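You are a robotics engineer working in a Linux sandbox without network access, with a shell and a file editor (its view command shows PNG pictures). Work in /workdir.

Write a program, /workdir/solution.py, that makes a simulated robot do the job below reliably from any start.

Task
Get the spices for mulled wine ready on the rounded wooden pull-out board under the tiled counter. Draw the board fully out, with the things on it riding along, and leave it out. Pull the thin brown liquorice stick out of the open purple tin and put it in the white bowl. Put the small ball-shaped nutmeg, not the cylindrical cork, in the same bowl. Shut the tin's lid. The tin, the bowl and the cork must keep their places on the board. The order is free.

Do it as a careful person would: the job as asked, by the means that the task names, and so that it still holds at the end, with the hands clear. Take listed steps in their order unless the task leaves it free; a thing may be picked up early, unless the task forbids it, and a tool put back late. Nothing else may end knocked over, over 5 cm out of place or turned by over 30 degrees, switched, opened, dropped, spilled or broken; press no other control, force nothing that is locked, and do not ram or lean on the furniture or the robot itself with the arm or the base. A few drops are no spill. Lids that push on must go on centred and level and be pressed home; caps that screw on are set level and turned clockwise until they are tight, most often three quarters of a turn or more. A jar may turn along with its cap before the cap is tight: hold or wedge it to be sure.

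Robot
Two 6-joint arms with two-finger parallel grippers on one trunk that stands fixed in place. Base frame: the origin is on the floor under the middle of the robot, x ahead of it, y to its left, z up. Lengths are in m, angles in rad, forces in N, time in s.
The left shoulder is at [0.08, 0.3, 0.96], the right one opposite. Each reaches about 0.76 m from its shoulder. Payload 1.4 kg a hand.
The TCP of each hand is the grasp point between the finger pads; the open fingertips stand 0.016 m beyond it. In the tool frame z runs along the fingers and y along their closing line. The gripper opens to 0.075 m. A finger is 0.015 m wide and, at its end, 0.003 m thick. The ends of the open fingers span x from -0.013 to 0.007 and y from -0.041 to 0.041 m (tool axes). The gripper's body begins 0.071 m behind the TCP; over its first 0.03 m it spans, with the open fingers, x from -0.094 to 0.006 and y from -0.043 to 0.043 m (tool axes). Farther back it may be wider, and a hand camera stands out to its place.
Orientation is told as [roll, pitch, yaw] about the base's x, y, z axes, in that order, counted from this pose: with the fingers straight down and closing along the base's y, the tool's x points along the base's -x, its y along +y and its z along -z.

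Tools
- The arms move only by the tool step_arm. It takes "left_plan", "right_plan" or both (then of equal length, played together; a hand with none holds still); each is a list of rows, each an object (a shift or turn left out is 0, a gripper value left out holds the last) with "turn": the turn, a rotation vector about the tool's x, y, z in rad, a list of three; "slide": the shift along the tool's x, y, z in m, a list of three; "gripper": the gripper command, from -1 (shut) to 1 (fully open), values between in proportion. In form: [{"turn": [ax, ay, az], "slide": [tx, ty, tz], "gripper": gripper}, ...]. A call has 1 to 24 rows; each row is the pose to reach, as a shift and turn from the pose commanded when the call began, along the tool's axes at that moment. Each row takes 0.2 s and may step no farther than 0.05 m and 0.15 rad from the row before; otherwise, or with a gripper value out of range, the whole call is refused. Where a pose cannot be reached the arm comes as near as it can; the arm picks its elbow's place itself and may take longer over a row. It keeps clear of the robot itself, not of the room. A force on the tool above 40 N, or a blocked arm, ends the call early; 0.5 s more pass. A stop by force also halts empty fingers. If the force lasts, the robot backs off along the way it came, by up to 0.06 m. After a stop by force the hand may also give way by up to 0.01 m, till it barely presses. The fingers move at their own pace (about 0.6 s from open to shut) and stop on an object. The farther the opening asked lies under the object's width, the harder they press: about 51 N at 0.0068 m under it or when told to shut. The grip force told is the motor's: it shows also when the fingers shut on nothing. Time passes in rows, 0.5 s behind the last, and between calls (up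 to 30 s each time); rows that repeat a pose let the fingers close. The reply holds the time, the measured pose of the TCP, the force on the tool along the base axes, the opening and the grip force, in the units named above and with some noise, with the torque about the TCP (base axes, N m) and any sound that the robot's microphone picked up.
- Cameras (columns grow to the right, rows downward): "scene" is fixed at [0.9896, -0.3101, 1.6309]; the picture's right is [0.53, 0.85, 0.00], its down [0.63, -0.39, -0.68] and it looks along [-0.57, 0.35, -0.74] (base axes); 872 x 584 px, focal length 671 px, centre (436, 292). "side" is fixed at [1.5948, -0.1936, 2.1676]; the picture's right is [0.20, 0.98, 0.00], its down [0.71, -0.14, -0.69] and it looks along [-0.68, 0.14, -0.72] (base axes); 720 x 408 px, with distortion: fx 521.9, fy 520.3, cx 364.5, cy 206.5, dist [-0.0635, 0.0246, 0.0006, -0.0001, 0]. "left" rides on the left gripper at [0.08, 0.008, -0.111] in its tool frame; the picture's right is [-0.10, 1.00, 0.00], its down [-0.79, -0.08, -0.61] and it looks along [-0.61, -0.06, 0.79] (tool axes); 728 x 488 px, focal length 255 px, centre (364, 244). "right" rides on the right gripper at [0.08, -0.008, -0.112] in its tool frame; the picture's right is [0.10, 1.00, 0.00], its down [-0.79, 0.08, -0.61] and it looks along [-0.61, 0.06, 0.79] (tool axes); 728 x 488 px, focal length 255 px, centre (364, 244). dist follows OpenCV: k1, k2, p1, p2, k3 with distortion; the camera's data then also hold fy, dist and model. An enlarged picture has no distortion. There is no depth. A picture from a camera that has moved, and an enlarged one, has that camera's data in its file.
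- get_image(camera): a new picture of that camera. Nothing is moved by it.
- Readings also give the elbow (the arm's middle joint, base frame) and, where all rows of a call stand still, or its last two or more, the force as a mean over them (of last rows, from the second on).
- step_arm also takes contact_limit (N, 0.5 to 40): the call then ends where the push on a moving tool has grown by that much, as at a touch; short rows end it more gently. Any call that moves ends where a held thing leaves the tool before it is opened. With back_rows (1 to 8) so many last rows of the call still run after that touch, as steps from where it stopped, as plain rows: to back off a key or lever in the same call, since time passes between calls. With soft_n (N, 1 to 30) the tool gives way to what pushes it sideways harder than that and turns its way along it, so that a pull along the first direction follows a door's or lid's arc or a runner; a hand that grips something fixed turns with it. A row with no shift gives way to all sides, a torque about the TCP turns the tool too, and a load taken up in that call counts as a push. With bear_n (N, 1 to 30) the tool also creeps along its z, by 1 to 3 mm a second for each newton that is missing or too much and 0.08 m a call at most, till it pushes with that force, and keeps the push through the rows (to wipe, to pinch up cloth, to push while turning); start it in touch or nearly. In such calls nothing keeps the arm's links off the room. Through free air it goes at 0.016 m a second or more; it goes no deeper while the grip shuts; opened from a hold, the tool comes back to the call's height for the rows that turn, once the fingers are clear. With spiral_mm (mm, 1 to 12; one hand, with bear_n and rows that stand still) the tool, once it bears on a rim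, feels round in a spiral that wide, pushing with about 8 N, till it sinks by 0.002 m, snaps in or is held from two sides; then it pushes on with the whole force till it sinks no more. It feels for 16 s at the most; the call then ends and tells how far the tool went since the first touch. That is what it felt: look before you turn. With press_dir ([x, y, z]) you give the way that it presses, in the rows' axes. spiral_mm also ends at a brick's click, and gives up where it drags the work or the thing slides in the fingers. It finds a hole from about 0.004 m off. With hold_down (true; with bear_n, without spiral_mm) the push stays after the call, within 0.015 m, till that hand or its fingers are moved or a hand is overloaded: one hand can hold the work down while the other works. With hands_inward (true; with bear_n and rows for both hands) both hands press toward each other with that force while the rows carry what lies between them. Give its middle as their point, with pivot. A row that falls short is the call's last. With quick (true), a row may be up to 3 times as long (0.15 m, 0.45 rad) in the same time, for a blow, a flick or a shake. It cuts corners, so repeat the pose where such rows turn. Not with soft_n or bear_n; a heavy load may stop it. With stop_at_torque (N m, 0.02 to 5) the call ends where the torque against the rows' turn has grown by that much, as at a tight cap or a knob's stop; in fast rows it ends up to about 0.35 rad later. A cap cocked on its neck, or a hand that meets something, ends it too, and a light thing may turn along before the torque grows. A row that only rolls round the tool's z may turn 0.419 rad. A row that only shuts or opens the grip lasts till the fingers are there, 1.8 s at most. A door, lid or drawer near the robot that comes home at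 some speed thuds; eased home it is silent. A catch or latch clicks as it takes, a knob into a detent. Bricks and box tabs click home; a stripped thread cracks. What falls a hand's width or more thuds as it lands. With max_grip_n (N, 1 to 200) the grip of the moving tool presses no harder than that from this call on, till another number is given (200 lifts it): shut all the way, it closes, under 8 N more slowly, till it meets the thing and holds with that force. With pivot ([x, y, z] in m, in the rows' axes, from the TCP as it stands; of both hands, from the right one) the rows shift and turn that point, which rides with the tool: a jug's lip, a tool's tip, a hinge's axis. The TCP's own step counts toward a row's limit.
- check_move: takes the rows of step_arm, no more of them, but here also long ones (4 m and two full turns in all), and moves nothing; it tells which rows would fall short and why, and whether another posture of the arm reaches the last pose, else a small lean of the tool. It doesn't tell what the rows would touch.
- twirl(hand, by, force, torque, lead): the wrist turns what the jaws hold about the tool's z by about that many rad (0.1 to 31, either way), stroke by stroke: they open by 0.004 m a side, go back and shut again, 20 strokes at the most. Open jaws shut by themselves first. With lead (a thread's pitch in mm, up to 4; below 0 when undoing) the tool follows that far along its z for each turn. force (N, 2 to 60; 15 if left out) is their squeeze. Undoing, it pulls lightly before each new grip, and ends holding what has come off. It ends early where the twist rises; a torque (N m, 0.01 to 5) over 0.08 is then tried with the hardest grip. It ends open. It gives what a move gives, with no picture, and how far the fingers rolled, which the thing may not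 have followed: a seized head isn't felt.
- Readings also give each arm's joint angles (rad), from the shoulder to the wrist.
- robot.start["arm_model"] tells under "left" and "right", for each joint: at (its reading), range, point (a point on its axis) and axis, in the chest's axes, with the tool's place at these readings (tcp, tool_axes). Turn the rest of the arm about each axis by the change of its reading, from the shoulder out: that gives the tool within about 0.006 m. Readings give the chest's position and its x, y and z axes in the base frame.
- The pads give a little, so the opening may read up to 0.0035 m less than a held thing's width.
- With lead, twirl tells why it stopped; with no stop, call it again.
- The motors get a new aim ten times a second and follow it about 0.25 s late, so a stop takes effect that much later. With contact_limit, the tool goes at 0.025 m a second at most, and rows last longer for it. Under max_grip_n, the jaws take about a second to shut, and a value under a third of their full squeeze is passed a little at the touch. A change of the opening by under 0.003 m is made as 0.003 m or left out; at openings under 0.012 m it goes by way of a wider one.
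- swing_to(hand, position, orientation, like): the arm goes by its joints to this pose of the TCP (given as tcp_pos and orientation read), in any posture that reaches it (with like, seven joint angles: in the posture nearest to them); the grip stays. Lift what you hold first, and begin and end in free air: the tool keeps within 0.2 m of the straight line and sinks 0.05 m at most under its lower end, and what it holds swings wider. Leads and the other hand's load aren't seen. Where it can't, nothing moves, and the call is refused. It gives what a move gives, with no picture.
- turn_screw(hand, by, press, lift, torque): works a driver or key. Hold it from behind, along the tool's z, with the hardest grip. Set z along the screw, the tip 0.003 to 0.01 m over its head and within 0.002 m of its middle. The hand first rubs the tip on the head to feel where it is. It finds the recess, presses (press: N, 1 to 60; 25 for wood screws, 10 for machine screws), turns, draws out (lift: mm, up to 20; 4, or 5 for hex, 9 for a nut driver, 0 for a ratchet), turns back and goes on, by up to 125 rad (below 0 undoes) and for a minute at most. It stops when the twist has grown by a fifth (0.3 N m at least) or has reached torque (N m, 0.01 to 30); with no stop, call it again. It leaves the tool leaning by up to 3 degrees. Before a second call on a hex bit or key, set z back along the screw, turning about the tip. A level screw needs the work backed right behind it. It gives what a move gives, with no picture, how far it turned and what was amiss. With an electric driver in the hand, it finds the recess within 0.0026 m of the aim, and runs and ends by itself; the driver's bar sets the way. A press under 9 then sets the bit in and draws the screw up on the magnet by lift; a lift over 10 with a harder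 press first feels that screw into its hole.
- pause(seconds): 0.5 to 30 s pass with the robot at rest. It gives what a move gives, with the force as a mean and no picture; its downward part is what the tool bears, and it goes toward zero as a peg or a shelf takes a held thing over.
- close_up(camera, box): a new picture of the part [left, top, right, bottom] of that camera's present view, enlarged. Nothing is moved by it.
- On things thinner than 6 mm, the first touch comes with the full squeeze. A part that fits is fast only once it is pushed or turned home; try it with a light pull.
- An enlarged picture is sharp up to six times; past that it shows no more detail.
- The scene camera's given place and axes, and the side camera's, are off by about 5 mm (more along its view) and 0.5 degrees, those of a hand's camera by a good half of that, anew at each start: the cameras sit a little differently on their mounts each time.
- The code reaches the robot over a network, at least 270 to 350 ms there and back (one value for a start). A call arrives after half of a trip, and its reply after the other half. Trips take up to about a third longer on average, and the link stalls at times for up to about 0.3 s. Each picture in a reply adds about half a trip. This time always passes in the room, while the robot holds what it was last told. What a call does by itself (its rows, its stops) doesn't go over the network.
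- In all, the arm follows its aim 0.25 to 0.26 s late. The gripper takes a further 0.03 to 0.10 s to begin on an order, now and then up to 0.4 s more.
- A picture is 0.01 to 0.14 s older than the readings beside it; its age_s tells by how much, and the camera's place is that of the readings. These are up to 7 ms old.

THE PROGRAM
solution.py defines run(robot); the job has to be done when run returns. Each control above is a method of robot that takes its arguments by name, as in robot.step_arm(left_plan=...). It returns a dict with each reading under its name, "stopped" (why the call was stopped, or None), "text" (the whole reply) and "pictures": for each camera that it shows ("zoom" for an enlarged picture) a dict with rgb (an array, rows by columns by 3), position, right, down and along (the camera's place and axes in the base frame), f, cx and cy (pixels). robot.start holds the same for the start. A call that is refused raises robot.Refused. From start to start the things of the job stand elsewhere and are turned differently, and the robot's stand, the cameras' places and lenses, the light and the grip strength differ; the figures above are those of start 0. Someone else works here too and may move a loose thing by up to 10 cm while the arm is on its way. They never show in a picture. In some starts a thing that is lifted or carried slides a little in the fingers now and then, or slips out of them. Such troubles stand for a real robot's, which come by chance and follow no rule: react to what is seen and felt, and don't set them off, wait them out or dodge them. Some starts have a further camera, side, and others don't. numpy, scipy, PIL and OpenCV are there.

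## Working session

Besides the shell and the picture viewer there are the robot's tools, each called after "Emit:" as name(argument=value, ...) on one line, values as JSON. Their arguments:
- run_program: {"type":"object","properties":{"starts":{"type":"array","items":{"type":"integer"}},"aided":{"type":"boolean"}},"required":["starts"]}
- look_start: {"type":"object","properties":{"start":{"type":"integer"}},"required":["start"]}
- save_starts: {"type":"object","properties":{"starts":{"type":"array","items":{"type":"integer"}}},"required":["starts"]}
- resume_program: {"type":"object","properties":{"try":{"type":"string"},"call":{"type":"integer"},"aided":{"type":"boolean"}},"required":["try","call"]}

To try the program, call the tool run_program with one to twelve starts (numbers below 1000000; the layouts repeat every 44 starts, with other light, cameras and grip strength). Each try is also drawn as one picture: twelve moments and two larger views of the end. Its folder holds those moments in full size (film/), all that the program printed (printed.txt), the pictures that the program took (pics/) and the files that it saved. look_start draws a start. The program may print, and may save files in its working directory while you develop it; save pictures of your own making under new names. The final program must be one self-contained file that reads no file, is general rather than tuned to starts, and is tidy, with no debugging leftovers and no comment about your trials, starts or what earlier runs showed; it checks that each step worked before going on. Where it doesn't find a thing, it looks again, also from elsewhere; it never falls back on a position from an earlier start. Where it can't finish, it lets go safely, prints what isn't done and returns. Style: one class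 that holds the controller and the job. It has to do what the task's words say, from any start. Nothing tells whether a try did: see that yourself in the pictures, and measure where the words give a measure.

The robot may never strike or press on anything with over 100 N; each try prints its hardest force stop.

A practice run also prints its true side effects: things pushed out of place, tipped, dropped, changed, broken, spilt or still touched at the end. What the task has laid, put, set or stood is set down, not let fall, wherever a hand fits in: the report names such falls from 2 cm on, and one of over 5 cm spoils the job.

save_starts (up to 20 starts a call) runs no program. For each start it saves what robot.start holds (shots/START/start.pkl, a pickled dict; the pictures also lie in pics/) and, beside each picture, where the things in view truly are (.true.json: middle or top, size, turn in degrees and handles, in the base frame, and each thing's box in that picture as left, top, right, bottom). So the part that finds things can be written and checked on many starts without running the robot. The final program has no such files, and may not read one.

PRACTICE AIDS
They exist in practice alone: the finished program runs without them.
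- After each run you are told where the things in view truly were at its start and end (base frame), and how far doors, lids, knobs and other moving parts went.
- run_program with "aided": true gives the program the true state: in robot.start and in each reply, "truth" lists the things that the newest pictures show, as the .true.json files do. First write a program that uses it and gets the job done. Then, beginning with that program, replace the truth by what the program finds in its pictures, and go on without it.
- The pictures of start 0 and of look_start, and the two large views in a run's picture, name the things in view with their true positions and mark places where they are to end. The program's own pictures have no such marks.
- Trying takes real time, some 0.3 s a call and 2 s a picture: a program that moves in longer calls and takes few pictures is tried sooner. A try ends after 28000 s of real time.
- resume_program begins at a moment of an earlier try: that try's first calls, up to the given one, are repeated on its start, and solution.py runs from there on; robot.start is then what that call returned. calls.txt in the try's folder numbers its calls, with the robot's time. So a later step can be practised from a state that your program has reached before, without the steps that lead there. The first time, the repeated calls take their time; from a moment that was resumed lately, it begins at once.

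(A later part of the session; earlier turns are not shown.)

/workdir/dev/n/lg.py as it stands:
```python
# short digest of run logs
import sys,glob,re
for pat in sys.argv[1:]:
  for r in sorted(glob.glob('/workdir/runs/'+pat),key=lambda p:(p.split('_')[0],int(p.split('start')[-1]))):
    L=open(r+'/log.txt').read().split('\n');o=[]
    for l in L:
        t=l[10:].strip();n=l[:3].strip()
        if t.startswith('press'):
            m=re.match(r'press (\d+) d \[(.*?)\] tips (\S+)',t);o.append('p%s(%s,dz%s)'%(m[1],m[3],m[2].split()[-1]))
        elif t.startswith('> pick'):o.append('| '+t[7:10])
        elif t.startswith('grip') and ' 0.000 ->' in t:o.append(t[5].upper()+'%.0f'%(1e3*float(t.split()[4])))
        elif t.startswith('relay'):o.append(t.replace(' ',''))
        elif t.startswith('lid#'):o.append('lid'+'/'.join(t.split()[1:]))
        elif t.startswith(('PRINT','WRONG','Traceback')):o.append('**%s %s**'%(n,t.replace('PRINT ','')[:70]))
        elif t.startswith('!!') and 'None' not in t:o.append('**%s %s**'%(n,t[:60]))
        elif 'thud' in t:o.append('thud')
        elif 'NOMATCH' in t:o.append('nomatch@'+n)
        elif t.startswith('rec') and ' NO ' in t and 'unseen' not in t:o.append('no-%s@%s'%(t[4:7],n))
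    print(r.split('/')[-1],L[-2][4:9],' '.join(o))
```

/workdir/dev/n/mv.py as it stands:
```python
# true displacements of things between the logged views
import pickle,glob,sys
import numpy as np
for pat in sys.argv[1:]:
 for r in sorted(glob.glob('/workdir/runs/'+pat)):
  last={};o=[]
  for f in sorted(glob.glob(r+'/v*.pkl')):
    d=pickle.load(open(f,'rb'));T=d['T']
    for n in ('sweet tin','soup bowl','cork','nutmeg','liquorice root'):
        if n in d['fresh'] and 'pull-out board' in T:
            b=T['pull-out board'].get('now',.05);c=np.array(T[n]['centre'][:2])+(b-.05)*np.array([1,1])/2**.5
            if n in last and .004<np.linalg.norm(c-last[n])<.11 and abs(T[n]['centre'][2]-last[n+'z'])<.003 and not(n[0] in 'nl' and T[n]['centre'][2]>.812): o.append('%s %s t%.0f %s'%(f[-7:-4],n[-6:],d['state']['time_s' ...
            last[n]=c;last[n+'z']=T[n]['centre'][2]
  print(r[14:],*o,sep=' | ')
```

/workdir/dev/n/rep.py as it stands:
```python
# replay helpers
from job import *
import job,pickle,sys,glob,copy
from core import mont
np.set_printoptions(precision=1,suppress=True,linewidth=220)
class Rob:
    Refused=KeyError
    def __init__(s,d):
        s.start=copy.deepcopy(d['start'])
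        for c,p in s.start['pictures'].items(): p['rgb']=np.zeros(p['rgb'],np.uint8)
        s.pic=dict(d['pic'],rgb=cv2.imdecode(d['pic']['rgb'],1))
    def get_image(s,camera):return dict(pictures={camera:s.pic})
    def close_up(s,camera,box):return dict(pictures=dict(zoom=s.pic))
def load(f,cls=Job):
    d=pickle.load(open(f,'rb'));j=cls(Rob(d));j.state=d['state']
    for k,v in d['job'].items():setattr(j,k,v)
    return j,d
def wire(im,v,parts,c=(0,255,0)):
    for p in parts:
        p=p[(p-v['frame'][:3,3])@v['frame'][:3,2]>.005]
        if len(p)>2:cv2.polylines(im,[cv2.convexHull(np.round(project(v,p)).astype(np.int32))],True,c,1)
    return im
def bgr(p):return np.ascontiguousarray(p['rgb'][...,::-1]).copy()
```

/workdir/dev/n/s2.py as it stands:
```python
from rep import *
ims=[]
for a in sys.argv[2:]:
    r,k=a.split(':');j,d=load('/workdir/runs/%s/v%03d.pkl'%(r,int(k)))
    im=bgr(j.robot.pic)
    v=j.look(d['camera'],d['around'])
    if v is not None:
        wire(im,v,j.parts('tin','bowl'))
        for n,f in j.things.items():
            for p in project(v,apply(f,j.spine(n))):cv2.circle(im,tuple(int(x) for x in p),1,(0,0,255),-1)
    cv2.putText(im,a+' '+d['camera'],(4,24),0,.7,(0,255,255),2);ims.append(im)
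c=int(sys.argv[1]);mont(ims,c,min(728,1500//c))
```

View /workdir/dev/a.png

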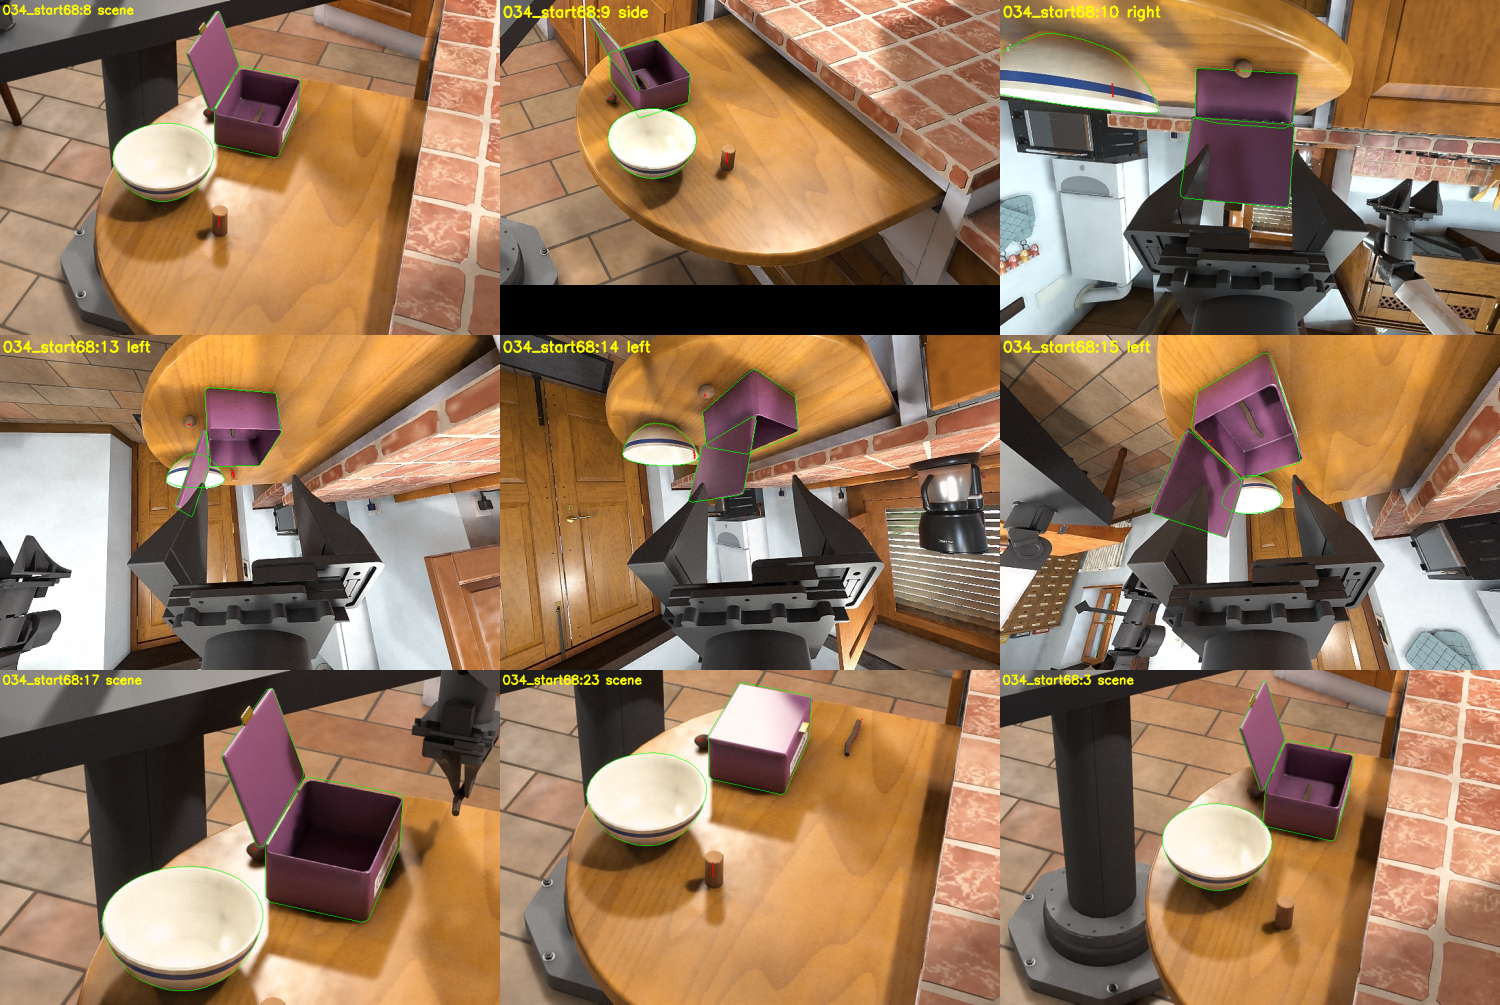

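Emit:
run_program(starts=[88,89,90,91,92,93,94,95,96,97,98,99], aided=true)

```text
start 88: the program ran to its end; ended at 376 s after 202 calls; force stops 0; side effects: none; picture: runs/044_start88/film.png
truly, at the start (base frame, m): pull-out board middle [0.799, 0.215, 0.786], slid to 0.05 (shut 0.0, open 0.2); liquorice root middle [0.552, 0.176, 0.809], turned -45.0 degrees; soup bowl middle [0.656, -0.044, 0.83], turned -140.0 degrees; nutmeg middle [0.492, 0.091, 0.809], turned -161.0 degrees; sweet tin lid middle [0.501, 0.125, 0.918], turned to 110.0 degrees (shut 0.0, open 110.0); sweet tin middle [0.556, 0.18, 0.832], turned 135.0 degrees
truly, at the end (base frame, m): pull-out board middle [0.693, 0.109, 0.786], slid to 0.1999 (shut 0.0, open 0.2); liquorice root middle [0.542, -0.142, 0.818], turned 10.0 degrees; soup bowl middle [0.55, -0.15, 0.83], turned -140.0 degrees; nutmeg middle [0.547, -0.156, 0.813], turned -156.0 degrees; sweet tin lid middle [0.454, 0.074, 0.868], turned to -0.0 degrees (shut 0.0, open 110.0); sweet tin middle [0.453, 0.074, 0.832], turned 134.0 degrees; spark button middle [0.191, 0.877, 0.916], slid to -0.0 (shut 0.0, open 0.004)
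truly, parts that move: pull-out board slides from 0 (shut) to 200 (open) mm: 50 at the start, 50 to 200 on the way, 199.9 at the end; sweet tin lid turns from 0 (shut) to 110 (open) degrees: 110 at the start, -0 to 110 on the way, -0 at the end; spark button slides from 0 (shut) to 4 (open) mm: -0 at the start, -0 to -0 on the way, -0 at the end
Done.

start 89: the program ran to its end; ended at 305 s after 183 calls; force stops 0; side effects: none; picture: runs/044_start89/film.png
truly, at the start (base frame, m): pull-out board middle [0.869, 0.215, 0.786], slid to 0.05 (shut 0.0, open 0.2); liquorice root middle [0.677, 0.122, 0.809], turned -45.0 degrees; soup bowl middle [0.716, -0.037, 0.83], turned -45.0 degrees; nutmeg middle [0.61, 0.026, 0.809], turned -13.0 degrees; sweet tin lid middle [0.626, 0.07, 0.918], turned to 110.0 degrees (shut 0.0, open 110.0); sweet tin middle [0.681, 0.125, 0.832], turned 135.0 degrees
truly, at the end (base frame, m): pull-out board middle [0.763, 0.109, 0.786], slid to 0.2 (shut 0.0, open 0.2); liquorice root middle [0.598, -0.154, 0.818], turned -103.0 degrees; soup bowl middle [0.607, -0.151, 0.83], turned -39.0 degrees; nutmeg middle [0.629, -0.154, 0.813], turned 6.0 degrees; sweet tin lid middle [0.577, 0.02, 0.868], turned to -0.0 degrees (shut 0.0, open 110.0)
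truly, parts that move: pull-out board slides from 0 (shut) to 200 (open) mm: 50 at the start, 50 to 200 on the way, 200 at the end; sweet tin lid turns from 0 (shut) to 110 (open) degrees: 110 at the start, -0 to 110 on the way, -0 at the end; spark button slides from 0 (shut) to 4 (open) mm: -0 at the start, -0 to -0 on the way, -0 at the end
Done.

start 90: the program ran to its end; ended at 258 s after 153 calls; force stops 0; side effects: none; picture: runs/044_start90/film.png
truly, at the start (base frame, m): pull-out board middle [0.799, 0.215, 0.786], slid to 0.05 (shut 0.0, open 0.2); liquorice root middle [0.537, 0.191, 0.809], turned -45.0 degrees; soup bowl middle [0.6, -0.006, 0.83], turned -34.0 degrees; nutmeg middle [0.463, 0.105, 0.809], turned 59.0 degrees; sweet tin lid middle [0.486, 0.14, 0.918], turned to 110.0 degrees (shut 0.0, open 110.0); sweet tin middle [0.541, 0.194, 0.832], turned 135.0 degrees; cork middle [0.732, 0.032, 0.821], turned -45.0 degrees
truly, at the end (base frame, m): pull-out board middle [0.693, 0.109, 0.786], slid to 0.2 (shut 0.0, open 0.2); liquorice root middle [0.48, -0.116, 0.818], turned -36.0 degrees; soup bowl middle [0.492, -0.112, 0.83], turned -36.0 degrees; nutmeg middle [0.502, -0.101, 0.813], turned 60.0 degrees; sweet tin lid middle [0.435, 0.089, 0.868], turned to -0.0 degrees (shut 0.0, open 110.0); sweet tin middle [0.435, 0.088, 0.832], turned 135.0 degrees
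truly, parts that move: pull-out board slides from 0 (shut) to 200 (open) mm: 50 at the start, 50 to 200 on the way, 200 at the end; sweet tin lid turns from 0 (shut) to 110 (open) degrees: 110 at the start, -0 to 110 on the way, -0 at the end; spark button slides from 0 (shut) to 4 (open) mm: -0 at the start, -0 to -0 on the way, -0 at the end
Done.

start 91: the program ran to its end; ended at 366 s after 210 calls; force stops 0; side effects: none; picture: runs/044_start91/film.png
truly, at the start (base frame, m): pull-out board middle [0.905, 0.179, 0.786], slid to 0.05 (shut 0.0, open 0.2); liquorice root middle [0.704, 0.138, 0.809], turned -45.0 degrees; soup bowl middle [0.77, -0.084, 0.83], turned 51.0 degrees; nutmeg middle [0.646, 0.064, 0.809], turned -57.0 degrees; sweet tin lid middle [0.652, 0.087, 0.918], turned to 110.0 degrees (shut 0.0, open 110.0); sweet tin middle [0.707, 0.141, 0.832], turned 135.0 degrees
truly, at the end (base frame, m): pull-out board middle [0.799, 0.073, 0.786], slid to 0.1999 (shut 0.0, open 0.2); liquorice root middle [0.648, -0.203, 0.816], turned -149.0 degrees; soup bowl middle [0.65, -0.195, 0.83], turned 43.0 degrees; nutmeg middle [0.649, -0.177, 0.813], turned -77.0 degrees; sweet tin lid middle [0.605, 0.037, 0.868], turned to -0.0 degrees (shut 0.0, open 110.0); spark button middle [0.297, 0.841, 0.916], slid to -0.0 (shut 0.0, open 0.004)
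truly, parts that move: pull-out board slides from 0 (shut) to 200 (open) mm: 50 at the start, 50 to 200 on the way, 199.9 at the end; sweet tin lid turns from 0 (shut) to 110 (open) degrees: 110 at the start, -0 to 110 on the way, -0 at the end; spark button slides from 0 (shut) to 4 (open) mm: -0 at the start, -0 to -0 on the way, -0 at the end
Done.

start 92: the program ran to its end; ended at 293 s after 170 calls; force stops 0; side effects: none; picture: runs/044_start92/film.png
truly, at the start (base frame, m): pull-out board middle [0.834, 0.179, 0.786], slid to 0.05 (shut 0.0, open 0.2); liquorice root middle [0.658, 0.071, 0.809], turned -45.0 degrees; soup bowl middle [0.697, -0.088, 0.83], turned -45.0 degrees; nutmeg middle [0.525, 0.083, 0.809], turned 130.0 degrees; sweet tin lid middle [0.606, 0.019, 0.918], turned to 110.0 degrees (shut 0.0, open 110.0); sweet tin middle [0.661, 0.074, 0.832], turned 135.0 degrees
truly, at the end (base frame, m): pull-out board middle [0.728, 0.073, 0.786], slid to 0.1999 (shut 0.0, open 0.2); liquorice root middle [0.6, -0.187, 0.818], turned 160.0 degrees; soup bowl middle [0.59, -0.194, 0.83], turned -45.0 degrees; nutmeg middle [0.589, -0.2, 0.814], turned 124.0 degrees; sweet tin lid middle [0.557, -0.031, 0.868], turned to -0.0 degrees (shut 0.0, open 110.0); spark button middle [0.226, 0.841, 0.916], slid to -0.0 (shut 0.0, open 0.004)
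truly, parts that move: pull-out board slides from 0 (shut) to 200 (open) mm: 50 at the start, 50 to 200 on the way, 199.9 at the end; sweet tin lid turns from 0 (shut) to 110 (open) degrees: 110 at the start, -0 to 110 on the way, -0 at the end; spark button slides from 0 (shut) to 4 (open) mm: -0 at the start, -0 to -0 on the way, -0 at the end
Done.

start 93: the program ran to its end; ended at 276 s after 151 calls; force stops 0; side effects: none; picture: runs/044_start93/film.png
truly, at the start (base frame, m): pull-out board middle [0.799, 0.144, 0.786], slid to 0.05 (shut 0.0, open 0.2); liquorice root middle [0.543, 0.115, 0.809], turned -45.0 degrees; soup bowl middle [0.617, -0.08, 0.83], turned -37.0 degrees; nutmeg middle [0.461, 0.036, 0.809], turned 19.0 degrees; sweet tin lid middle [0.492, 0.063, 0.918], turned to 110.0 degrees (shut 0.0, open 110.0); sweet tin middle [0.547, 0.118, 0.832], turned 135.0 degrees; cork middle [0.738, -0.045, 0.821], turned -45.0 degrees
truly, at the end (base frame, m): pull-out board middle [0.693, 0.038, 0.786], slid to 0.1999 (shut 0.0, open 0.2); liquorice root middle [0.509, -0.183, 0.818], turned -12.0 degrees; soup bowl middle [0.511, -0.186, 0.83], turned -37.0 degrees; nutmeg middle [0.505, -0.166, 0.813], turned 2.0 degrees; sweet tin lid middle [0.443, 0.014, 0.868], turned to -0.0 degrees (shut 0.0, open 110.0); spark button middle [0.191, 0.806, 0.916], slid to -0.0 (shut 0.0, open 0.004); small burner knob middle [0.259, 0.874, 0.917], turned to 0.0 degrees (shut 0.0, open 160.0)
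truly, parts that move: pull-out board slides from 0 (shut) to 200 (open) mm: 50 at the start, 50 to 200 on the way, 199.9 at the end; sweet tin lid turns from 0 (shut) to 110 (open) degrees: 110 at the start, -0 to 110 on the way, -0 at the end; spark button slides from 0 (shut) to 4 (open) mm: -0 at the start, -0 to -0 on the way, -0 at the end; small burner knob turns from 0 (shut) to 160 (open) degrees: 0 at the start, 0 to 0 on the way, 0 at the end
Done.

start 94: the program ran to its end; ended at 279 s after 166 calls; force stops 0; side effects: none; picture: runs/044_start94/film.png
truly, at the start (base frame, m): pull-out board middle [0.834, 0.179, 0.786], slid to 0.05 (shut 0.0, open 0.2); liquorice root middle [0.663, 0.065, 0.809], turned -45.0 degrees; soup bowl middle [0.702, -0.094, 0.83], turned -45.0 degrees; nutmeg middle [0.613, -0.006, 0.809], turned -123.0 degrees; sweet tin lid middle [0.612, 0.014, 0.918], turned to 110.0 degrees (shut 0.0, open 110.0); sweet tin middle [0.667, 0.069, 0.832], turned 135.0 degrees
truly, at the end (base frame, m): pull-out board middle [0.728, 0.073, 0.786], slid to 0.1999 (shut 0.0, open 0.2); liquorice root middle [0.594, -0.2, 0.818], turned -112.0 degrees; soup bowl middle [0.596, -0.2, 0.83], turned -45.0 degrees; nutmeg middle [0.613, -0.201, 0.813], turned -127.0 degrees; sweet tin lid middle [0.562, -0.037, 0.868], turned to -0.0 degrees (shut 0.0, open 110.0); spark button middle [0.226, 0.841, 0.916], slid to -0.0 (shut 0.0, open 0.004)
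truly, parts that move: pull-out board slides from 0 (shut) to 200 (open) mm: 50 at the start, 50 to 200 on the way, 199.9 at the end; sweet tin lid turns from 0 (shut) to 110 (open) degrees: 110 at the start, -0 to 110 on the way, -0 at the end; spark button slides from 0 (shut) to 4 (open) mm: -0 at the start, -0 to -0 on the way, -0 at the end
Done.

start 95: the program ran to its end; ended at 367 s after 200 calls; force stops 0; side effects: none; picture: runs/044_start95/film.png
truly, at the start (base frame, m): pull-out board middle [0.905, 0.179, 0.786], slid to 0.05 (shut 0.0, open 0.2); liquorice root middle [0.625, 0.174, 0.809], turned -45.0 degrees; soup bowl middle [0.732, -0.069, 0.83], turned 46.0 degrees; nutmeg middle [0.556, 0.094, 0.809], turned 109.0 degrees; sweet tin lid middle [0.574, 0.123, 0.918], turned to 110.0 degrees (shut 0.0, open 110.0); sweet tin middle [0.629, 0.177, 0.832], turned 135.0 degrees
truly, at the end (base frame, m): pull-out board middle [0.799, 0.073, 0.786], slid to 0.1999 (shut 0.0, open 0.2); liquorice root middle [0.62, -0.185, 0.817], turned 1.0 degrees; soup bowl middle [0.626, -0.175, 0.83], turned 46.0 degrees; nutmeg middle [0.643, -0.166, 0.813], turned 110.0 degrees; sweet tin lid middle [0.525, 0.073, 0.868], turned to -0.0 degrees (shut 0.0, open 110.0); spark button middle [0.297, 0.841, 0.916], slid to -0.0 (shut 0.0, open 0.004)
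truly, parts that move: pull-out board slides from 0 (shut) to 200 (open) mm: 50 at the start, 50 to 200 on the way, 199.9 at the end; sweet tin lid turns from 0 (shut) to 110 (open) degrees: 110 at the start, -0 to 110 on the way, -0 at the end; spark button slides from 0 (shut) to 4 (open) mm: -0 at the start, -0 to -0 on the way, -0 at the end
Done.

start 96: the program ran to its end; ended at 282 s after 165 calls; force stops 0; side effects: none; picture: runs/044_start96/film.png
truly, at the start (base frame, m): pull-out board middle [0.799, 0.215, 0.786], slid to 0.05 (shut 0.0, open 0.2); liquorice root middle [0.635, 0.093, 0.809], turned -45.0 degrees; soup bowl middle [0.674, -0.066, 0.83], turned -45.0 degrees; nutmeg middle [0.498, 0.1, 0.809], turned -132.0 degrees; sweet tin lid middle [0.584, 0.042, 0.918], turned to 110.0 degrees (shut 0.0, open 110.0); sweet tin middle [0.639, 0.097, 0.832], turned 135.0 degrees
truly, at the end (base frame, m): pull-out board middle [0.693, 0.109, 0.786], slid to 0.1999 (shut 0.0, open 0.2); liquorice root middle [0.556, -0.167, 0.818], turned -144.0 degrees; soup bowl middle [0.568, -0.172, 0.83], turned -45.0 degrees; nutmeg middle [0.568, -0.176, 0.813], turned -121.0 degrees; sweet tin lid middle [0.534, -0.008, 0.868], turned to -0.0 degrees (shut 0.0, open 110.0)
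truly, parts that move: pull-out board slides from 0 (shut) to 200 (open) mm: 50 at the start, 50 to 200 on the way, 199.9 at the end; sweet tin lid turns from 0 (shut) to 110 (open) degrees: 110 at the start, -0 to 110 on the way, -0 at the end
Done.

start 97: the program ran to its end; ended at 444 s after 233 calls; force stops 0; side effects: none; picture: runs/044_start97/film.png
truly, at the start (base frame, m): pull-out board middle [0.834, 0.179, 0.786], slid to 0.05 (shut 0.0, open 0.2); liquorice root middle [0.569, 0.159, 0.809], turned -45.0 degrees; soup bowl middle [0.641, -0.048, 0.83], turned 41.0 degrees; nutmeg middle [0.535, 0.078, 0.809], turned -46.0 degrees; sweet tin lid middle [0.518, 0.108, 0.918], turned to 110.0 degrees (shut 0.0, open 110.0); sweet tin middle [0.573, 0.163, 0.832], turned 135.0 degrees
truly, at the end (base frame, m): pull-out board middle [0.728, 0.073, 0.786], slid to 0.1998 (shut 0.0, open 0.2); liquorice root middle [0.537, -0.146, 0.818], turned -148.0 degrees; soup bowl middle [0.538, -0.158, 0.83], turned 44.0 degrees; nutmeg middle [0.537, -0.168, 0.813], turned -43.0 degrees; sweet tin lid middle [0.471, 0.06, 0.868], turned to -0.0 degrees (shut 0.0, open 110.0)
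truly, parts that move: pull-out board slides from 0 (shut) to 200 (open) mm: 50 at the start, 50 to 200 on the way, 199.8 at the end; sweet tin lid turns from 0 (shut) to 110 (open) degrees: 110 at the start, -0 to 110 on the way, -0 at the end; spark button slides from 0 (shut) to 4 (open) mm: -0 at the start, -0 to -0 on the way, -0 at the end
the right hand doesn't hold the stick
Done.

start 98: the program ran to its end; ended at 248 s after 142 calls; force stops 0; side effects: none; picture: runs/044_start98/film.png
truly, at the start (base frame, m): pull-out board middle [0.834, 0.109, 0.786], slid to 0.05 (shut 0.0, open 0.2); liquorice root middle [0.593, 0.065, 0.809], turned -45.0 degrees; soup bowl middle [0.657, -0.131, 0.83], turned 122.0 degrees; nutmeg middle [0.491, 0.026, 0.809], turned 95.0 degrees; sweet tin lid middle [0.541, 0.014, 0.918], turned to 110.0 degrees (shut 0.0, open 110.0); sweet tin middle [0.596, 0.069, 0.832], turned 135.0 degrees; cork middle [0.787, -0.094, 0.821], turned -45.0 degrees
truly, at the end (base frame, m): pull-out board middle [0.728, 0.003, 0.786], slid to 0.1999 (shut 0.0, open 0.2); liquorice root middle [0.547, -0.232, 0.817], turned -22.0 degrees; soup bowl middle [0.551, -0.237, 0.83], turned 122.0 degrees; nutmeg middle [0.549, -0.213, 0.814], turned 71.0 degrees; sweet tin lid middle [0.493, -0.035, 0.868], turned to -0.0 degrees (shut 0.0, open 110.0); spark button middle [0.226, 0.771, 0.916], slid to -0.0 (shut 0.0, open 0.004); small burner knob middle [0.294, 0.839, 0.917], turned to 0.0 degrees (shut 0.0, open 160.0)
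truly, parts that move: pull-out board slides from 0 (shut) to 200 (open) mm: 50 at the start, 50 to 200 on the way, 199.9 at the end; sweet tin lid turns from 0 (shut) to 110 (open) degrees: 110 at the start, -0 to 110 on the way, -0 at the end; spark button slides from 0 (shut) to 4 (open) mm: -0 at the start, -0 to -0 on the way, -0 at the end; small burner knob turns from 0 (shut) to 160 (open) degrees: 0 at the start, 0 to 0 on the way, 0 at the end
Done.

start 99: the program ran to its end; ended at 393 s after 219 calls; force stops 0; side effects: none; picture: runs/044_start99/film.png
truly, at the start (base frame, m): pull-out board middle [0.763, 0.179, 0.786], slid to 0.05 (shut 0.0, open 0.2); liquorice root middle [0.566, 0.091, 0.809], turned -45.0 degrees; soup bowl middle [0.605, -0.068, 0.83], turned -45.0 degrees; nutmeg middle [0.476, 0.043, 0.809], turned 128.0 degrees; sweet tin lid middle [0.515, 0.04, 0.918], turned to 110.0 degrees (shut 0.0, open 110.0); sweet tin middle [0.57, 0.095, 0.832], turned 135.0 degrees; cork middle [0.761, -0.068, 0.821], turned -45.0 degrees
truly, at the end (base frame, m): pull-out board middle [0.657, 0.073, 0.786], slid to 0.1999 (shut 0.0, open 0.2); liquorice root middle [0.499, -0.173, 0.818], turned 14.0 degrees; soup bowl middle [0.499, -0.174, 0.83], turned -45.0 degrees; nutmeg middle [0.499, -0.156, 0.813], turned 132.0 degrees; sweet tin lid middle [0.466, -0.009, 0.868], turned to -0.0 degrees (shut 0.0, open 110.0); spark button middle [0.156, 0.841, 0.916], slid to -0.0 (shut 0.0, open 0.004)
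truly, parts that move: pull-out board slides from 0 (shut) to 200 (open) mm: 50 at the start, 50 to 200 on the way, 199.9 at the end; sweet tin lid turns from 0 (shut) to 110 (open) degrees: 110 at the start, -0 to 110 on the way, -0 at the end; spark button slides from 0 (shut) to 4 (open) mm: -0 at the start, -0 to -0 on the way, -0 at the end
the nutmeg is nowhere to be seen
Done.
```

```bash
cd /workdir/dev/n; export OMP_NUM_THREADS=1 OPENBLAS_NUM_THREADS=1; python3 lg.py '044_*' | cut -c1-330; python3 mv.py '044_*'; grep -n "nutmeg\|PRINT" /workdir/runs/044_start99/log.txt | cut -c1-150
```

```text
044_start88 369.9 R30 | sti p2(802.9,dz-8.1) L9 relay-1 lid110/110.0 R0 thud p3(874.9,dz-1.) lid0/-0.0 | nut p2(801.0,dz-2.9) R18 no-sti@131 | sti p2(798.2,dz-5.5) L9 relay17 | sti p2(800.1,dz-5.5) R9 lid0/-0.0 **202 Done.**
044_start89 299.8 no-nut@6 no-nut@14 R30 | sti p2(802.4,dz-10.1) L9 relay16 lid110/110.0 R0 thud p3(872.9,dz-1.7) lid0/-0.0 | nut p2(803.4,dz-5.3) R18 no-sti@136 | sti p2(801.0,dz-12.3) R9 nomatch@173 lid0/-0.0 **183 Done.**
044_start90 252.2 R28 | sti p2(803.0,dz-6.2) L9 lid110/110.0 R0 thud p3(876.6,dz-0.6) lid0/-0.0 | nut p2(800.9,dz-5.3) R22 lid0/-0.0 **153 Done.**
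044_start91 359.3 R31 R8 | sti p2(802.9,dz-10.4) L9 relay12 lid110/110.0 R0 thud p3(869.8,dz-1.3) lid0/-0.0 | nut p2(795.2,dz-10.9) R23 no-sti@164 no-sti@168 | sti p2(796.7,dz-8.7) R9 lid0/-0.0 **210 Done.**
044_start92 287.2 R33 | sti p2(802.4,dz-12.5) L9 relay19 lid110/110.0 R0 p3(870.0,dz-2.8) lid0/-0.0 | nut p2(797.6,dz-8.4) R23 no-sti@128 | sti p2(798.6,dz-7.7) R9 lid0/-0.0 **170 Done.**
044_start93 252.0 no-nut@5 no-nut@6 no-nut@14 R29 | sti no-nut@58 p2(799.0,dz-19.) R9 lid110/110.0 nomatch@93 no-nut@96 R0 thud p3(867.8,dz-6.6) lid0/-0.0 | nut p2(798.3,dz-11.5) R18 lid0/-0.0 **151 Done.**
044_start94 273.6 R34 | sti p2(803.2,dz-2.) L9 relay20 lid110/110.0 R0 thud p3(870.4,dz-1.8) lid0/-0.0 | nut p2(798.2,dz-8.9) R18 | sti p2(799.2,dz-12.9) R9 lid0/-0.0 **166 Done.**
044_start95 361.1 no-nut@5 R29 | sti p2(800.5,dz-9.7) L10 relay-4 lid110/110.0 R0 thud p3(871.6,dz-1.5) lid0/-0.0 | nut p2(801.0,dz-7.9) R24 no-sti@129 | sti p2(797.6,dz-8.7) L9 relay8 | sti p2(802.0,dz-10.6) R9 lid0/-0.0 **200 Done.**
044_start96 276.8 R34 | sti p2(802.8,dz-9.6) L9 relay19 lid110/110.0 R0 thud p3(870.3,dz-3.1) lid0/-0.0 | nut p2(799.3,dz-6.4) R20 no-sti@127 | sti p2(798.2,dz-9.) R9 lid0/-0.0 **165 Done.**
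044_start97 437.7 R28 | sti p2(802.0,dz-6.2) L9 relay-0 lid110/110.0 R0 thud p3(874.8,dz-0.3) lid0/-0.0 | nut p2(802.1,dz-9.4) R24 no-sti@132 | sti p2(797.3,dz-13.4) L9 relay13 | sti p2(811.2,dz0.) R0 **181 the right hand doesn't hold the stick** no-sti@188 no-sti@189 no-sti@193 no-sti@195 | sti p2(801.3,dz-2.1) R9 lid0/-0.0 **2
044_start98 241.4 no-nut@5 no-nut@6 R28 | sti p2(801.8,dz-13.2) R9 lid110/110.0 R0 thud p3(872.9,dz-0.1) lid0/-0.0 | nut p2(798.1,dz-6.) R24 lid0/-0.0 **142 Done.**
044_start99 386.5 no-nut@6 no-nut@14 R30 | sti no-nut@59 p2(804.0,dz-13.5) R9 lid110/110.0 no-nut@94 R0 thud p3(873.9,dz-1.) lid0/-0.0 no-nut@108 no-nut@109 no-nut@112 no-nut@114 no-nut@117 no-nut@123 no-nut@125 no-nut@128 no-nut@135 no-nut@138 no-nut@141 no-nut@148 no-nut@150 no-nut@153 no-nut@160 no-nut@162 no-nut@165 no-nut@1
044_start88
044_start89 | 033 p bowl t291 [-3. -7.]
044_start90
044_start91 | 006 p bowl t68 [ 9. 67.] | 011 p bowl t121 [-13. -63.] | 036 p bowl t352 [-10.  -9.]
044_start92
044_start93
044_start94
044_start95
044_start96
044_start97 | 022 et tin t225 [3. 3.] | 034 e root t354 [ 42. -27.] | 040 p bowl t419 [ 3. -4.]
044_start98
044_start99
7:  6   5.0     rec nutmeg NO tin:0.20 boa:0.37  
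11: 14  19.9     rec nutmeg NO tin:0.00 boa:0.36  
30: 59  90.7     rec nutmeg NO tin:0.30 boa:0.37  
53: 94 158.2     rec nutmeg NO tin:0.23 boa:0.36  
59:107 190.6  > locate nutmeg
61:108 190.6     rec nutmeg NO tin:0.00 boa:0.56 nearc:0.60  
63:109 190.6     rec nutmeg NO tin:-0.12 boa:0.41  
65:112 198.0     rec nutmeg NO tin:0.10 boa:0.22  
67:114 201.3     rec nutmeg NO tin:0.00 boa:0.20  
69:117 206.7     rec nutmeg NO tin:0.03 boa:0.25  
71:123 220.2     rec nutmeg NO tin:0.04 boa:0.12  
73:125 223.1     rec nutmeg NO tin:0.00 boa:0.25  
75:128 228.5     rec nutmeg NO tin:0.00 boa:0.35  
77:135 242.3     rec nutmeg NO tin:0.00 boa:0.16  
79:138 246.6     rec nutmeg NO tin:0.00 boa:0.17  
81:141 251.9     rec nutmeg NO tin:0.00 boa:0.25  
83:148 265.3     rec nutmeg NO tin:0.05 boa:0.21  
85:150 268.4     rec nutmeg NO tin:0.00 boa:0.25  
87:153 274.0     rec nutmeg NO tin:0.00 boa:0.20  
89:160 286.6     rec nutmeg NO tin:0.02 boa:0.20  
91:162 289.8     rec nutmeg NO tin:0.01 boa:0.31  
93:165 295.3     rec nutmeg NO tin:0.00 boa:0.25  
95:171 308.2     rec nutmeg NO tin:0.00 boa:0.22  
97:173 311.2     rec nutmeg NO tin:0.00 boa:0.15  
99:176 318.3     rec nutmeg NO tin:0.00 boa:0.35 nearc:0.53  
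100:176 318.3  PRINT the nutmeg is nowhere to be seen
103:178 322.3  > locate nutmeg
106:182 329.0     rec nutmeg board tin:0.00 boa:0.60 nearc:0.20 err [ 5. -2.  1.] 
107:182 329.0  > pick nutmeg
108:182 329.0   plan right nutmeg board 13 tilt 22
110:182 329.0   plan left nutmeg board 13 tilt 22
114:187 339.2   plan right nutmeg board 13 tilt 22
116:189 343.1     rec nutmeg board nearn:0.59 nearc:0.06 tin:0.00 boa:0.59 nearc:0.06 err [-0. -4.  1.] 
126:208 377.7  > locate nutmeg
128:209 377.7     rec nutmeg bowl nearn:0.32 tin:0.00 bow:0.33 boa:0.21 err [-1. -6.  6.] 
141:216 386.5  > locate nutmeg
143:217 386.5     rec nutmeg bowl nearn:0.42 tin:0.00 bow:0.42 boa:0.26 err [ 9. -4.  6.] 
148:219 386.5  PRINT Done.
```

```bash
cd /workdir/dev/n; export OMP_NUM_THREADS=1 OPENBLAS_NUM_THREADS=1; sed -n 1,12p /workdir/runs/044_start99/log.txt | cut -c1-150;  sed -n 56,66p /workdir/runs/044_start99/log.txt | cut -c1-150; sed -n 98,107p /workdir/runs/044_start99/log.txt | cut -c1-150; python3 s2.py 3 044_start99:3 044_start99:4 044_start99:6 044_start99:16 044_start99:17 044_start99:18
```

```text
  4   5.0  look#2 scene 59/64 True dtin [0.9 1.8] off [-0.7 10. ]
  4   5.0  > draw_board
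  5   5.0   look#3 scene 62/79 True dtin [0.1 0. ] off [-0.6 10.1]
  5   5.0     rec cork NO boa:0.22  (unseen)
  6   5.0   look#4 side 92/116 True dtin [0. 0.] off [-0.6 10.1]
  6   5.0     rec cork board boa:0.42 err [-290.  110.    2.] (unseen)
  6   5.0     rec nutmeg NO tin:0.20 boa:0.37  
 11  17.4   look#5 right 173/194 OK d [ -0.3 -12.5  -8.7] [-2.7  3.6  1.3] err [-0.6  0.4 -0.   4.2 -1.2 -1.5] [10.1 -1.2  2.2]
 13  19.9   look#6 right 120/137 OK d [ 0.1  1.2 -1.3] [-0.2  0.1 -0.1] err [-0.5  0.5 -0.1  4.2 -1.  -1.3] [10.1 -0.4  2.3]
 14  19.9   look#7 right 123/138 OK d [ 0.2  0.4 -1.1] [-0.  -0.1  0.1] err [-0.5  0.7 -0.1  4.  -1.  -1.5] [ 9.4 -0.3  2.2]
 14  19.9     rec nutmeg NO tin:0.00 boa:0.36  
 15  22.7   grip right 0.075 -> 0.0749 F [-6.  -2.3 -2.6]
102 180.2   press 3 d [11.2  8.2 -1. ] tips 873.9 F [-1.9 -1.2  3.7]
103 182.3  > shut_lid
107 190.6   lid#20 0 -0.0
107 190.6  > locate nutmeg
108 190.6   look#21 scene 79/106 True dtin [-0.1 -0.1] off [-4.8  7.7]
108 190.6     rec nutmeg NO tin:0.00 boa:0.56 nearc:0.60  
109 190.6   look#22 side 79/118 True dtin [0. 0.] off [-4.8  7.7]
109 190.6     rec nutmeg NO tin:-0.12 boa:0.41  
112 198.0   look#23 right 139/176 OK d [-1.5 -1.7 -2. ] [-0.3  0.3  0.3] err [ 0.4  0.9 -0.8  5.2  0.6 -1.3] [14.8  0.2 -0.2]
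112 198.0     rec nutmeg NO tin:0.10 boa:0.22  
114 201.3   look#24 right 137/151 OK d [-0.8 -0.   0.6] [-0.1 -0.1  0.5] err [ 0.5  0.8 -0.6  5.3  0.5 -1.7] [14.8 -0.   0.3]
176 318.3   look#40 left 97/122 OK d [ 1.4  0.7 -0.8] [ 0.2 -0.2  0.3] err [-0.8  0.4  0.  -0.5  0.4  2. ] [-13.2   9.2   0.2]
176 318.3     rec nutmeg NO tin:0.00 boa:0.35 nearc:0.53  
176 318.3  PRINT the nutmeg is nowhere to be seen
176 318.3  > back_off
177 320.4   grip left 0.075 -> 0.0749 F [ 5.5 -3.3  0.3]
178 322.3  > locate nutmeg
182 329.0   look#41 scene 79/105 True dtin [ 0. -0.] off [-4.8  7.7]
182 329.0     rec cork board boa:0.59 err [ 9. -5.  2.] (unseen)
182 329.0     rec nutmeg board tin:0.00 boa:0.60 nearc:0.20 err [ 5. -2.  1.] 
182 329.0  > pick nutmeg
```

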